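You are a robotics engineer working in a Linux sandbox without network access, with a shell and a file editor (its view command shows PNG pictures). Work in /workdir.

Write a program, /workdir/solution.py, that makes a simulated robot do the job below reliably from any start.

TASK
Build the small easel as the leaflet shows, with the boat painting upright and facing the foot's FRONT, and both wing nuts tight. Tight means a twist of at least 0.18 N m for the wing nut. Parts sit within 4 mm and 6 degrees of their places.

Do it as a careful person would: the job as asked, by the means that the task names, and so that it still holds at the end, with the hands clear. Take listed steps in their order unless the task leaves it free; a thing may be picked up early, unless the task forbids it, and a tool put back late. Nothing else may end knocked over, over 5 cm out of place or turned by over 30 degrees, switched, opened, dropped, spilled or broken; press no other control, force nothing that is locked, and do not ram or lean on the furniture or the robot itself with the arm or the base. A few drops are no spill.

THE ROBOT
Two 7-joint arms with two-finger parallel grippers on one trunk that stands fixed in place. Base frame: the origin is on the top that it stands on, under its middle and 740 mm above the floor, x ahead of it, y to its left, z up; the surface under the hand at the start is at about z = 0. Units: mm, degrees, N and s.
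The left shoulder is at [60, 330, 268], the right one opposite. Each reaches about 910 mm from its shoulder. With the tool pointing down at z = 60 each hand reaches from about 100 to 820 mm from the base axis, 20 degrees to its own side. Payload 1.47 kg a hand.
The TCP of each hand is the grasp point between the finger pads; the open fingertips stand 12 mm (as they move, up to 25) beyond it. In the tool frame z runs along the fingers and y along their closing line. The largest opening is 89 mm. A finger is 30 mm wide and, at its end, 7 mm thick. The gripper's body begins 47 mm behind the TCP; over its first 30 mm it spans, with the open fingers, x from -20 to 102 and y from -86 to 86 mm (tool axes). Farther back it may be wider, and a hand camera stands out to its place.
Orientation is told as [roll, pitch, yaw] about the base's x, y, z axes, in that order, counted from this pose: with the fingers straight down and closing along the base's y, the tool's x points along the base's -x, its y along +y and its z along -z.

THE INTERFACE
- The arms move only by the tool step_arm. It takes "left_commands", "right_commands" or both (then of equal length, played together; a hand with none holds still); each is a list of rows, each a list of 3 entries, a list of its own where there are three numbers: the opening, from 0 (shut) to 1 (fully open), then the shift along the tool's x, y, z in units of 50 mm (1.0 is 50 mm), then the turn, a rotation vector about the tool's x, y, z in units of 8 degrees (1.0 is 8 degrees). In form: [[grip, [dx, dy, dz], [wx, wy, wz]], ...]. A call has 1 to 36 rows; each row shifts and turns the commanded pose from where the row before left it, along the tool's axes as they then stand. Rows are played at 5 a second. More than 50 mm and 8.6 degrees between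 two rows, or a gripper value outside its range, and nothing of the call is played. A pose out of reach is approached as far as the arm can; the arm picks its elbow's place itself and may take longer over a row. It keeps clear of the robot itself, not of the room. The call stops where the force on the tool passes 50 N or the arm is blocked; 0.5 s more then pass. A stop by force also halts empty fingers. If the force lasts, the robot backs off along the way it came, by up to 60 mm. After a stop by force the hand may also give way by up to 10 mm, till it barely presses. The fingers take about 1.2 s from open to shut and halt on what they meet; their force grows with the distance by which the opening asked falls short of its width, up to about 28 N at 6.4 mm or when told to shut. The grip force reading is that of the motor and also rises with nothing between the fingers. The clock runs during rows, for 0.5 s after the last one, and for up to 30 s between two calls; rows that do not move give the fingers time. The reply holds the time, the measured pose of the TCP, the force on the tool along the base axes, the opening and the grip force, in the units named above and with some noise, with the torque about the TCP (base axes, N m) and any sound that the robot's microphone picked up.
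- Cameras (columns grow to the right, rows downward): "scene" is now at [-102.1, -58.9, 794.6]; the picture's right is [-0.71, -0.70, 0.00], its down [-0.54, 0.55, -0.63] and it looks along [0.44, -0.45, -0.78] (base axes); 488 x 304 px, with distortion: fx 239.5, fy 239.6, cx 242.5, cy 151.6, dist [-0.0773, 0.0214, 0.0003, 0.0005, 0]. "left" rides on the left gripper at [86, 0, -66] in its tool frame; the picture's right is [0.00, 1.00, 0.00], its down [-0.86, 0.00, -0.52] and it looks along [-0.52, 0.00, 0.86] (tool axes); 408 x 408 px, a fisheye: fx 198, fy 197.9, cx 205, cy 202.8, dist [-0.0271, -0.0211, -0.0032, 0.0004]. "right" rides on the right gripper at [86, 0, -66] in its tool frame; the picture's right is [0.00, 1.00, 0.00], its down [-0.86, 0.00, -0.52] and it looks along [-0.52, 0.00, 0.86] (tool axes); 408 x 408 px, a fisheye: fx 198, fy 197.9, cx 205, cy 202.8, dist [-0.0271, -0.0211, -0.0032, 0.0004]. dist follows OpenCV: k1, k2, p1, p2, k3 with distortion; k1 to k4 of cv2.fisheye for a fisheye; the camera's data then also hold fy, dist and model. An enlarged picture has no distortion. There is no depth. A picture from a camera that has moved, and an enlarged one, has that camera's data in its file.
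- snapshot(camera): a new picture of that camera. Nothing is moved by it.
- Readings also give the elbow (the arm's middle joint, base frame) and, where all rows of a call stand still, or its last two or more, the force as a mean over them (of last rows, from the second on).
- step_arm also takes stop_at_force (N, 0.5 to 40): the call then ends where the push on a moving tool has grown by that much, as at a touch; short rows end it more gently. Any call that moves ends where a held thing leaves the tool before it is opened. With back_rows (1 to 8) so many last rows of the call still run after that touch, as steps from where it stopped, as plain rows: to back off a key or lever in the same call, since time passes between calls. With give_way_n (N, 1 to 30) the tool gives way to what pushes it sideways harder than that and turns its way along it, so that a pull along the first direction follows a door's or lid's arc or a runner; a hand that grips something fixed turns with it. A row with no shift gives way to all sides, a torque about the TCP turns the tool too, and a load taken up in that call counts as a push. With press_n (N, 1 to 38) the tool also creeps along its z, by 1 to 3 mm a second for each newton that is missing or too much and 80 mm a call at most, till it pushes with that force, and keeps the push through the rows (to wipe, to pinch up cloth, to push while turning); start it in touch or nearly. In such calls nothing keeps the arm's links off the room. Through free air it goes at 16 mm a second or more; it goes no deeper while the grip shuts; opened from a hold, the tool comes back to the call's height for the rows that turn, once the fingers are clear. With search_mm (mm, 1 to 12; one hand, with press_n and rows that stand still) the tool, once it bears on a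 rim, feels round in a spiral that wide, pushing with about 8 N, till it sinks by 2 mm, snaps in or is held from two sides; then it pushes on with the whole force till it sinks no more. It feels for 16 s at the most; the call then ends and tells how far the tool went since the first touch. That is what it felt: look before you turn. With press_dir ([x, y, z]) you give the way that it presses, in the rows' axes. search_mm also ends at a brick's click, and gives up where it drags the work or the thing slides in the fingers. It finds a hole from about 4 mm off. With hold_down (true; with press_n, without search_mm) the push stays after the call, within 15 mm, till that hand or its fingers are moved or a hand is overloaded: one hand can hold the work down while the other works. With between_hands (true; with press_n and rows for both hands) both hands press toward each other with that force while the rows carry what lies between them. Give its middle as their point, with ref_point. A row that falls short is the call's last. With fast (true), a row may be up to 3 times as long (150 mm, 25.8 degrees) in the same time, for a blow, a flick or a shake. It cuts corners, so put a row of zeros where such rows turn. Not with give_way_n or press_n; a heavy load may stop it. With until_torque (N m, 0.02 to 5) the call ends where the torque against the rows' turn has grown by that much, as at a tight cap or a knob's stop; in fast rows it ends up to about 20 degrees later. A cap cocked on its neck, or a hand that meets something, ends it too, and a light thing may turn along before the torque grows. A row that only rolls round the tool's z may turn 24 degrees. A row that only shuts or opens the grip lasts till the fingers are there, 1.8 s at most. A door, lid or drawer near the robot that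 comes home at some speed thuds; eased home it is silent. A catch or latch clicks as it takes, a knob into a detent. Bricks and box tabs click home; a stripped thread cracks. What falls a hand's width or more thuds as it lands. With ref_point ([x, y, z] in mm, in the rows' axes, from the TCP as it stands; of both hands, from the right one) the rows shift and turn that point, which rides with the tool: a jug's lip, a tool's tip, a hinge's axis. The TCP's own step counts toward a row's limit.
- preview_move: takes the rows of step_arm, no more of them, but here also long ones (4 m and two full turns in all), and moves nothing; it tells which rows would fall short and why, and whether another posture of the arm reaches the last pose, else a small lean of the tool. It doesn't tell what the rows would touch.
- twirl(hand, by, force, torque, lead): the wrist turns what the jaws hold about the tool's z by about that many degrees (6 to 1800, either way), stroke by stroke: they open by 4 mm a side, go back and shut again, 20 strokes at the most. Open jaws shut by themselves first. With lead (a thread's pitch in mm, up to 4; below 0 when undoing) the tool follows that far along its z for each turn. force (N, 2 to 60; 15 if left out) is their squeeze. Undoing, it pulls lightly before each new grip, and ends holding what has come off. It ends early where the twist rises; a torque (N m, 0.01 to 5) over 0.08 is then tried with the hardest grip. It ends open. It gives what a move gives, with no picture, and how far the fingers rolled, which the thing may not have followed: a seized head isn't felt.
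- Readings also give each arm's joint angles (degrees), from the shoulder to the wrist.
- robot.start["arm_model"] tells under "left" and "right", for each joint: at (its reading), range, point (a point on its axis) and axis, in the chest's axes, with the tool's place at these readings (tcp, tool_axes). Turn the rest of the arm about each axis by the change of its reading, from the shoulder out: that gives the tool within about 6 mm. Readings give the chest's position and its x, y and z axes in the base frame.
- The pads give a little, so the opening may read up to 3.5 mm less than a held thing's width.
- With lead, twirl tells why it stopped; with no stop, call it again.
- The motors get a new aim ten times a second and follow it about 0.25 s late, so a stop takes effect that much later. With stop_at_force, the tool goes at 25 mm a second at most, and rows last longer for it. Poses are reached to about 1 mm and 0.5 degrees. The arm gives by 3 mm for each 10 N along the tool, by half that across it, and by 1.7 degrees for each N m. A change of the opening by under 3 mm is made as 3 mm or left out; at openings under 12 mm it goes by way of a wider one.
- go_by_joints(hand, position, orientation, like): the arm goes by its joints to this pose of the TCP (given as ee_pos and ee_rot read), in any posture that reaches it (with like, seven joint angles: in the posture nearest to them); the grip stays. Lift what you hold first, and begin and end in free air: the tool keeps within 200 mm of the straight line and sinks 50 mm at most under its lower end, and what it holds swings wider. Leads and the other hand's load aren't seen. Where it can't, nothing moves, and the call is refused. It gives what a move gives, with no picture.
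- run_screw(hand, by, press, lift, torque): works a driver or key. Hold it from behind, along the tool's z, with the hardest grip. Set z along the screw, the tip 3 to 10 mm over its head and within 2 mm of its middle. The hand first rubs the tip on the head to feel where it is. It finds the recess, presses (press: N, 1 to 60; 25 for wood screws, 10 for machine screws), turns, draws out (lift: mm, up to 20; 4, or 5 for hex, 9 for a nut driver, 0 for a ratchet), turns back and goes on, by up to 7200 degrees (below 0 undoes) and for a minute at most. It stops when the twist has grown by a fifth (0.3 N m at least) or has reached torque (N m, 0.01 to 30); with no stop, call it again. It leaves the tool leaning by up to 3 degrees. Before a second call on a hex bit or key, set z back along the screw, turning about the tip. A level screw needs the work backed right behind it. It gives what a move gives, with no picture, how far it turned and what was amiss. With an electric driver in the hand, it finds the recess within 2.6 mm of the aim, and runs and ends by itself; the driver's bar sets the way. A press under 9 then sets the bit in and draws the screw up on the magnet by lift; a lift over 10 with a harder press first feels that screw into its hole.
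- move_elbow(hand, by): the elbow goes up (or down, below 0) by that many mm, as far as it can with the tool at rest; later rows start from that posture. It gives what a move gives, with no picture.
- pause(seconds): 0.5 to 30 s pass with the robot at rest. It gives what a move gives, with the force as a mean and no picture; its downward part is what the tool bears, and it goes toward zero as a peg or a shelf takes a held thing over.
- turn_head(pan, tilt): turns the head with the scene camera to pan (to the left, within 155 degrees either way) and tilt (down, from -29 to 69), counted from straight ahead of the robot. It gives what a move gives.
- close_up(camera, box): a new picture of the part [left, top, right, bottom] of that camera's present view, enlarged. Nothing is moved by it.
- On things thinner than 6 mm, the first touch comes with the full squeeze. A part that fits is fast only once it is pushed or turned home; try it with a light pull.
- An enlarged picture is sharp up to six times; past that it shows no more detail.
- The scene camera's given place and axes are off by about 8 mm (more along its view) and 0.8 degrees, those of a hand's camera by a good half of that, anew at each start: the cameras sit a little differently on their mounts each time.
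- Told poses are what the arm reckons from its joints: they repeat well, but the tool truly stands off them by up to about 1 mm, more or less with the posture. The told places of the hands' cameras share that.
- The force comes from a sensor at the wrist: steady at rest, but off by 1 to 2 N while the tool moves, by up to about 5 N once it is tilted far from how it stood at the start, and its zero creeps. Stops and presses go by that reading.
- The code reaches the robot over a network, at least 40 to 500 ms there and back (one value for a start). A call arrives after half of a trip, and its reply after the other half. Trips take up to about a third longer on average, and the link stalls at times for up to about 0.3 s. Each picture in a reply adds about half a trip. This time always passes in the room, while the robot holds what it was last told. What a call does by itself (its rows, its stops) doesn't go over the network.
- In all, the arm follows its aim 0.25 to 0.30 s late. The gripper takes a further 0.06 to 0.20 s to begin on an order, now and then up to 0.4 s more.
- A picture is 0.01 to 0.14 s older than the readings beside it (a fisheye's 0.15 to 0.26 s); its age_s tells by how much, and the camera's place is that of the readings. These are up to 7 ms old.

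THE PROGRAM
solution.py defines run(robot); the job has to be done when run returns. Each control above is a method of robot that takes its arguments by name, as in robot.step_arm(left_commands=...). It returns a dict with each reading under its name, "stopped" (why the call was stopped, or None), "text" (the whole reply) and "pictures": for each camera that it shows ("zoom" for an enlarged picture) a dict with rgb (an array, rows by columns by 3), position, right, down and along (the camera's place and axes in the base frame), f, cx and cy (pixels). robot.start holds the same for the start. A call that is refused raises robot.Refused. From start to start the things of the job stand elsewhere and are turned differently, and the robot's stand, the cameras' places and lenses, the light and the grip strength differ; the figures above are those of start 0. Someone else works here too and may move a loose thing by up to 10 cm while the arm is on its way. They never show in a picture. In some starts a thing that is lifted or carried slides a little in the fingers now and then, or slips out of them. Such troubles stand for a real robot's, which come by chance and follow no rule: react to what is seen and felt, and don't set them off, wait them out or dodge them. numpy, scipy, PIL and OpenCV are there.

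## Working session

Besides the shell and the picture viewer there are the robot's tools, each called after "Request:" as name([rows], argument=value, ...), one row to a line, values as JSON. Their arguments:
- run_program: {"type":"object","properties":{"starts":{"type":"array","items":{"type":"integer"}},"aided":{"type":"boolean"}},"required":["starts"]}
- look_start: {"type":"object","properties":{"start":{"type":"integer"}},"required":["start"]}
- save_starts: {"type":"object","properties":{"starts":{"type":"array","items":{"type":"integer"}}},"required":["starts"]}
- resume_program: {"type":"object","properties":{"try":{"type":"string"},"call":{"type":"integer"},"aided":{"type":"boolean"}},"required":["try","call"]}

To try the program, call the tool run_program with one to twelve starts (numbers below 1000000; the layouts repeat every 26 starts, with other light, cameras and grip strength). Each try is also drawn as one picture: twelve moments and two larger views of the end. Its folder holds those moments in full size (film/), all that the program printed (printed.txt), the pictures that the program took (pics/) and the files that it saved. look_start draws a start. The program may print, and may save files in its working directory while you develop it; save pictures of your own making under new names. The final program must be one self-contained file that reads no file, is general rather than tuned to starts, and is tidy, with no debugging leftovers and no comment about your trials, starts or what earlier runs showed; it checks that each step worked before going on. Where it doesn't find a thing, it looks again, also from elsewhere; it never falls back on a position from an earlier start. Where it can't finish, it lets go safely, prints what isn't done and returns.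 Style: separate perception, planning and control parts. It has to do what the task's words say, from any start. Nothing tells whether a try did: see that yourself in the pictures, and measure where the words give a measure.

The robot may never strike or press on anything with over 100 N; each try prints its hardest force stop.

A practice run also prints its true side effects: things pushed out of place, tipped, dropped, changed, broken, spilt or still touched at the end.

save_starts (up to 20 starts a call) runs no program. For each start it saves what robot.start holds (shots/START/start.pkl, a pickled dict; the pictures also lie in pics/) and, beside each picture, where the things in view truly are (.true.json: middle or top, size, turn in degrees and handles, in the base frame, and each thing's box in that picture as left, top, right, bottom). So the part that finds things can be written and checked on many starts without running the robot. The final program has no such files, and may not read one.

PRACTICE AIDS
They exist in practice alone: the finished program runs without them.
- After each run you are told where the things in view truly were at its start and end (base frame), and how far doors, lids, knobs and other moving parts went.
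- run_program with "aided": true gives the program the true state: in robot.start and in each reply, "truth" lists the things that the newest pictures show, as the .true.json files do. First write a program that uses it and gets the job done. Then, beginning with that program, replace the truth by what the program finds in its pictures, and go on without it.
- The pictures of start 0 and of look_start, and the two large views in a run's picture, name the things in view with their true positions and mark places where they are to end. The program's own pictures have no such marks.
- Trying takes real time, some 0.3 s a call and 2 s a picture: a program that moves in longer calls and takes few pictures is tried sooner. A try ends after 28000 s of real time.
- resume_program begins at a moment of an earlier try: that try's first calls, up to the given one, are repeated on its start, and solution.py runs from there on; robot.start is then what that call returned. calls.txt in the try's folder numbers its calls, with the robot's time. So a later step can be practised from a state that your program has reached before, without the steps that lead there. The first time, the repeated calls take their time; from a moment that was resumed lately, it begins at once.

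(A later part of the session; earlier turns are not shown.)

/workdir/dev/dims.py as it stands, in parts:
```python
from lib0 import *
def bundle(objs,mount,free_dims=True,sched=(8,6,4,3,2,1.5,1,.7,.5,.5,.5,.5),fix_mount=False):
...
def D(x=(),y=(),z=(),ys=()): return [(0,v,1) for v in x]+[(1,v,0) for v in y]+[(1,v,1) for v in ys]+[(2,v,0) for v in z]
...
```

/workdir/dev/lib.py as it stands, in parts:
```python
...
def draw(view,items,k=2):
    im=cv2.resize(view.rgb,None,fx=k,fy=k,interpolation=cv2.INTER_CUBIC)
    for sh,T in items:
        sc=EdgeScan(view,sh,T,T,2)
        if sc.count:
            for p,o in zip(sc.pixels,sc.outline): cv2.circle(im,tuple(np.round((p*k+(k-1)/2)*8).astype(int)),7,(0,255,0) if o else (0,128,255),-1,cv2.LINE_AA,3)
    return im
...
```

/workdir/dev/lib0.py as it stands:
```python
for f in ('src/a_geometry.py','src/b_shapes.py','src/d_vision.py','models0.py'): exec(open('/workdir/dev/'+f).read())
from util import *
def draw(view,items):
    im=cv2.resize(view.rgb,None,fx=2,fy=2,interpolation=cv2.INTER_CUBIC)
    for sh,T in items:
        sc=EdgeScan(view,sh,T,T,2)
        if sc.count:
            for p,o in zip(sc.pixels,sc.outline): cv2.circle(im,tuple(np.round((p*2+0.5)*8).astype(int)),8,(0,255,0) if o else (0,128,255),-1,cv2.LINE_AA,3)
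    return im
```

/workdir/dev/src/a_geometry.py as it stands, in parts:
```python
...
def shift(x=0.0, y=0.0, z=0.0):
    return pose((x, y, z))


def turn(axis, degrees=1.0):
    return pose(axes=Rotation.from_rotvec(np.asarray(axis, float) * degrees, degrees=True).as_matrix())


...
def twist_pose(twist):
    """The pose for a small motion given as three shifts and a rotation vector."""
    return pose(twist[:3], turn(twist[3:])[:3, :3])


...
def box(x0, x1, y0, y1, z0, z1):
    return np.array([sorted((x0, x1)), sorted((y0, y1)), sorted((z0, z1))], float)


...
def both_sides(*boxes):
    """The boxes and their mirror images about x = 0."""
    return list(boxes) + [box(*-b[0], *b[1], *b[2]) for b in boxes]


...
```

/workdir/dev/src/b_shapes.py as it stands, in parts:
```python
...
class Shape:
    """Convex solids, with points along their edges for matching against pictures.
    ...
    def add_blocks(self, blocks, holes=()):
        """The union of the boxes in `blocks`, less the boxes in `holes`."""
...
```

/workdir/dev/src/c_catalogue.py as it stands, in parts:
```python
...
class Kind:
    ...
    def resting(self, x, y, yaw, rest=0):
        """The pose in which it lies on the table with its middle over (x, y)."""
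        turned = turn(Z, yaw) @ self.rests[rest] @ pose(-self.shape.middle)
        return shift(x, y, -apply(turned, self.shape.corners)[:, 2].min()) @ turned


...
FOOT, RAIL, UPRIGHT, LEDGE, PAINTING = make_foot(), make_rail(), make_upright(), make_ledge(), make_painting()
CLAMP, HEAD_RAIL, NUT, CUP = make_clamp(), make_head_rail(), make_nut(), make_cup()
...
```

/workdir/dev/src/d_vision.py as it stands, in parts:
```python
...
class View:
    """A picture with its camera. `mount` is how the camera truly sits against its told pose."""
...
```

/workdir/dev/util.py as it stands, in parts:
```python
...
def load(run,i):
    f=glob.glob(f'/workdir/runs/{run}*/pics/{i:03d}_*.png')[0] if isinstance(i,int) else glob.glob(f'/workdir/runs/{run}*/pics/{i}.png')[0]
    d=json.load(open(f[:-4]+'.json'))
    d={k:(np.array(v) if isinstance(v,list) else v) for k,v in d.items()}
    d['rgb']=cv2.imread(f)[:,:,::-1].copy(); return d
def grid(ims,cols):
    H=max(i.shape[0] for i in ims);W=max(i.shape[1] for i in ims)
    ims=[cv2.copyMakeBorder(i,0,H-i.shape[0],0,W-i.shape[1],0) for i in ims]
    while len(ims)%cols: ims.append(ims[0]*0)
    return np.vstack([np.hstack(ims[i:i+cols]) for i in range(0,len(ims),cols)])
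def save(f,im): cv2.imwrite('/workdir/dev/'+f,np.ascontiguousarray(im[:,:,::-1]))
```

View /workdir/dev/m.png

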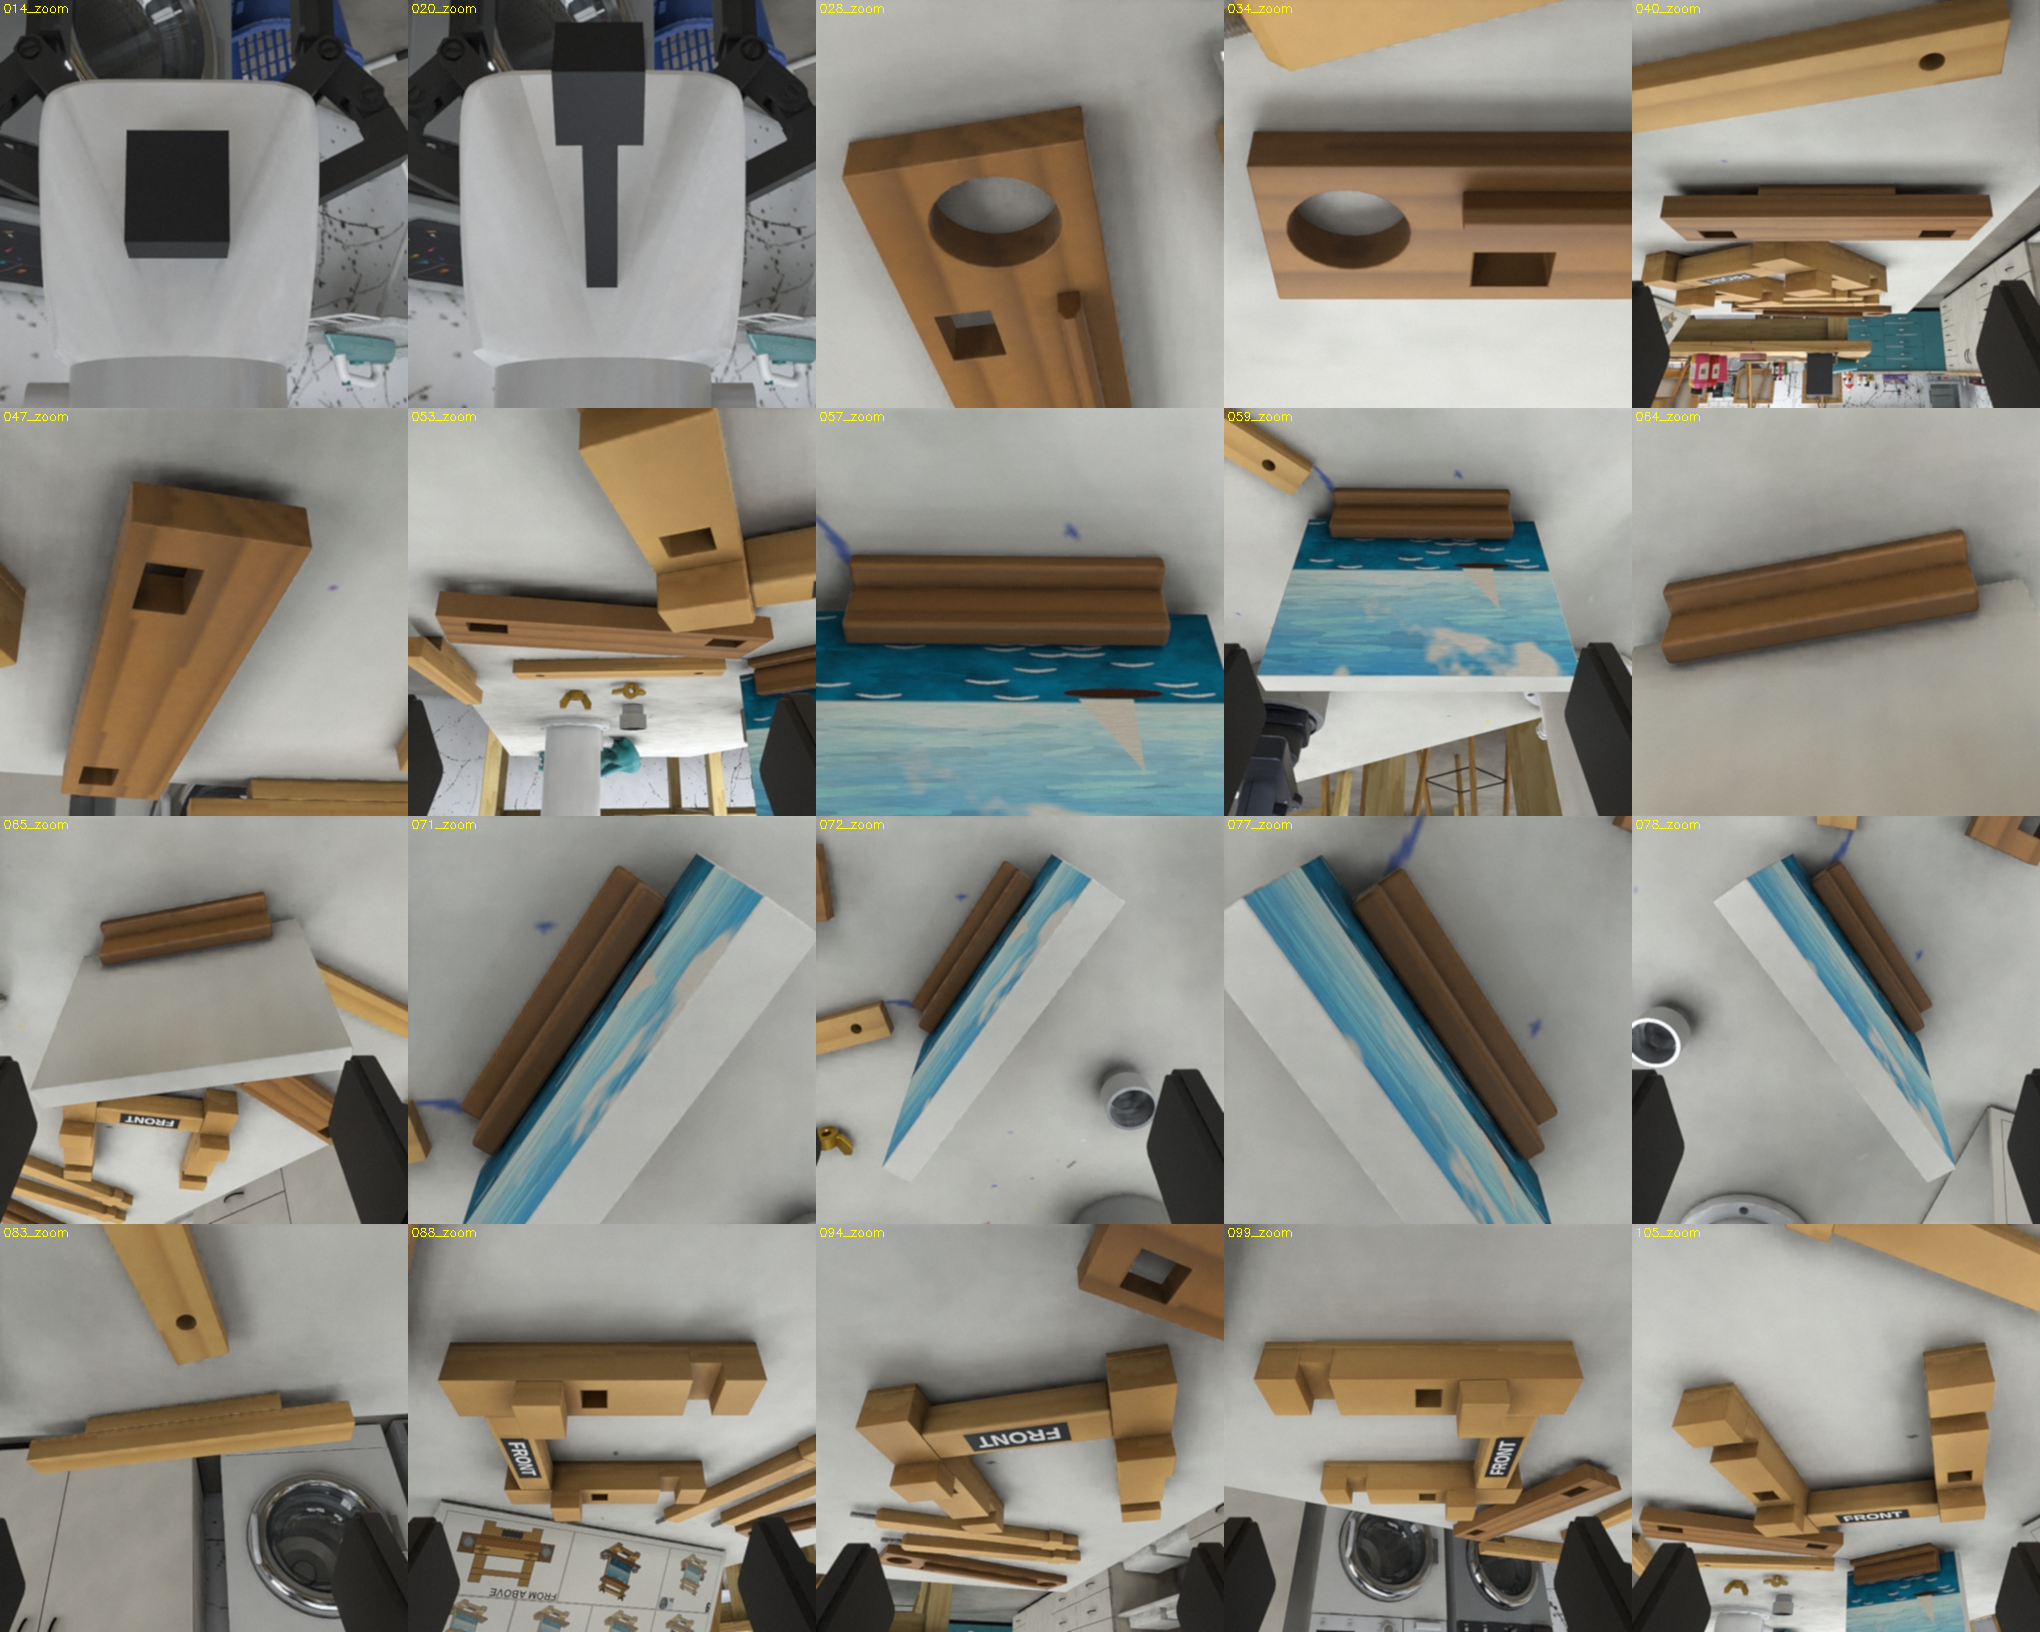

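```bash
cd /workdir/dev; sed -i 's/^from lib0 import \*/from lib import */' dims.py; cat > d4.py <<'E'
from dims import *
V=lambda r,*a:[View(load(r,i)) for i in a]
P=lambda x,y,a:shift(x,y)@turn(Z,a)
def ledge():
    s=Shape().add_blocks([box(-135,135,-27,27,0,12),box(-85,85,-20,-14,12,19)],both_sides(box(59.3,80.7,5.3,20.7,0,12)))
    return s
def clamp():
    return Shape().add_blocks([box(-95,95,-23,23,8,22),box(-40,40,-22.9,-17,0,8)],both_sides(box(59.3,80.7,1.3,16.7,8,22)))
def holder(): return Shape().add_blocks([box(-60,60,-30,30,0,8),box(-60,60,9,19,8,30),box(-60,60,-19,-9,8,30)])
objs=[dict(name='foot',shape=FOOT.shape,T=P(516,-183,-104),views=V('007',5,6,7,8,12,13,14,15,18,19,20,21)+V('012',88,94,99,105),dims=D((86,54,61.8,78.2,30),(-45,-21,-71,-12.2,2.2,46.5,63.5,-67,-49),(28,44,8,14),(85,))),
 dict(name='up',shape=UPRIGHT.shape,T=UPRIGHT.resting(612,-310,134),lock=(1,3,5),views=V('007',25,26,29,30,34,35),dims=D((8,14,10),(),(22,38,216,238),(7,))),
 dict(name='ledge',shape=ledge(),T=P(749,-395,-150),views=V('007',38,39,43,44)+V('012',28,34),dims=D((135,85,59.3,80.7),(-20,-14,5.3,20.7),(12,19),(27,))),
 dict(name='clamp',shape=clamp(),T=P(446,-22,-137),views=V('007',47,48,52,53,56,57)+V('012',40,47),dims=D((95,59.3,80.7,40),(1.3,16.7,-22.9),(8,22),(23,))),
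 dict(name='head',shape=HEAD_RAIL.shape,T=P(340,43,-122),views=V('007',61,62,65),dims=D((92,),(),(12,),(12,))),
 dict(name='rail',shape=RAIL.shape,T=P(436,148,-39),views=V('007',70,71,74,75)+V('012',83),dims=D((86,53.5),(),(12,26),(8,))),
 dict(name='holder',shape=holder(),T=P(264,-117,99),views=V('012',57,59,71,72,77,78),dims=D((60,),(),(8,30),(30,19,9))),
 dict(name='paint',shape=PAINTING.shape,T=P(264,-117,99)@shift(z=8),views=V('012',57,59,71,72,77,78,65),dims=D((80,),(),(120,),(8,))),
 ]
m=bundle(objs,twist_pose(np.array([2.8,-1.6,.4,.2,.4,0])),sched=(2,1.5,1,1,1,1,.7,.7,.5,.5,.5,.5))
ims=[draw(o['views'][i],[(o['shape'],o['T'])]) for o,ii in zip(objs,[(12,),(1,),(4,5),(6,),(),(4,),(0,2),(1,)]) for i in ii]
save('m.png',cv2.resize(grid(ims,3),None,fx=.75,fy=.75,interpolation=cv2.INTER_AREA))
E
python d4.py
```

```text
rms 0.169893262808232 n 11037 5354.899632764231 mount [ 2.6  -1.63 -1.13  0.2   0.47 -0.07]
foot [ 515.65 -183.54    0.     -0.      0.   -103.95] {'x86': 85.99, 'x54': 54.27, 'x61.8': 62.05, 'x78.2': 78.29, 'x30': 29.98, 'y-45': -45.13, 'y-21': -21.27, 'y-71': -70.55, 'y-12.2': -12.08, 'y2.2': 2.07, 'y46.5': 46.6, 'y63.5': 63.65, 'y-67': -67.12, 'y-49': -49.5, 'y85': 84.86, 'z28': 27.83, 'z44': 43.56, 'z8': 6.61, 'z14': 15.65}
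up [ 696.78 -229.66    7.    -42.83  -99.91   99.91] {'x8': 7.89, 'x14': 13.75, 'x10': 9.93, 'y7': 6.7, 'z22': 20.68, 'z38': 36.48, 'z216': 212.97, 'z238': 236.36}
ledge [ 748.89 -396.56    0.     -0.     -0.   -149.97] {'x135': 135.26, 'x85': 85.23, 'x59.3': 59.59, 'x80.7': 81.01, 'y-20': -19.23, 'y-14': -13.4, 'y5.3': 5.29, 'y20.7': 20.67, 'y27': 26.88, 'z12': 11.73, 'z19': 17.89}
clamp [ 445.45  -23.35    0.     -0.     -0.   -136.52] {'x95': 94.93, 'x59.3': 59.54, 'x80.7': 80.81, 'x40': 40.88, 'y1.3': 1.39, 'y16.7': 16.69, 'y-22.9': -19.56, 'y23': 22.81, 'z8': 8.49, 'z22': 21.87}
head [ 338.79   42.23   -0.     -0.     -0.   -121.84] {'x92': 92.19, 'y12': 11.93, 'z12': 10.45}
rail [438.05 147.38  -0.     0.     0.   -38.54] {'x86': 86.59, 'x53.5': 54.12, 'y8': 8.16, 'z12': 11.23, 'z26': 24.28}
holder [ 263.51 -117.85   -0.      0.      0.     98.76] {'x60': 59.85, 'y30': 29.54, 'y19': 19.82, 'y9': 9.5, 'z8': 6.12, 'z30': 28.28}
paint [ 263.71 -117.81    8.      0.      0.     98.63] {'x80': 79.67, 'y8': 7.94, 'z120': 119.32}
```

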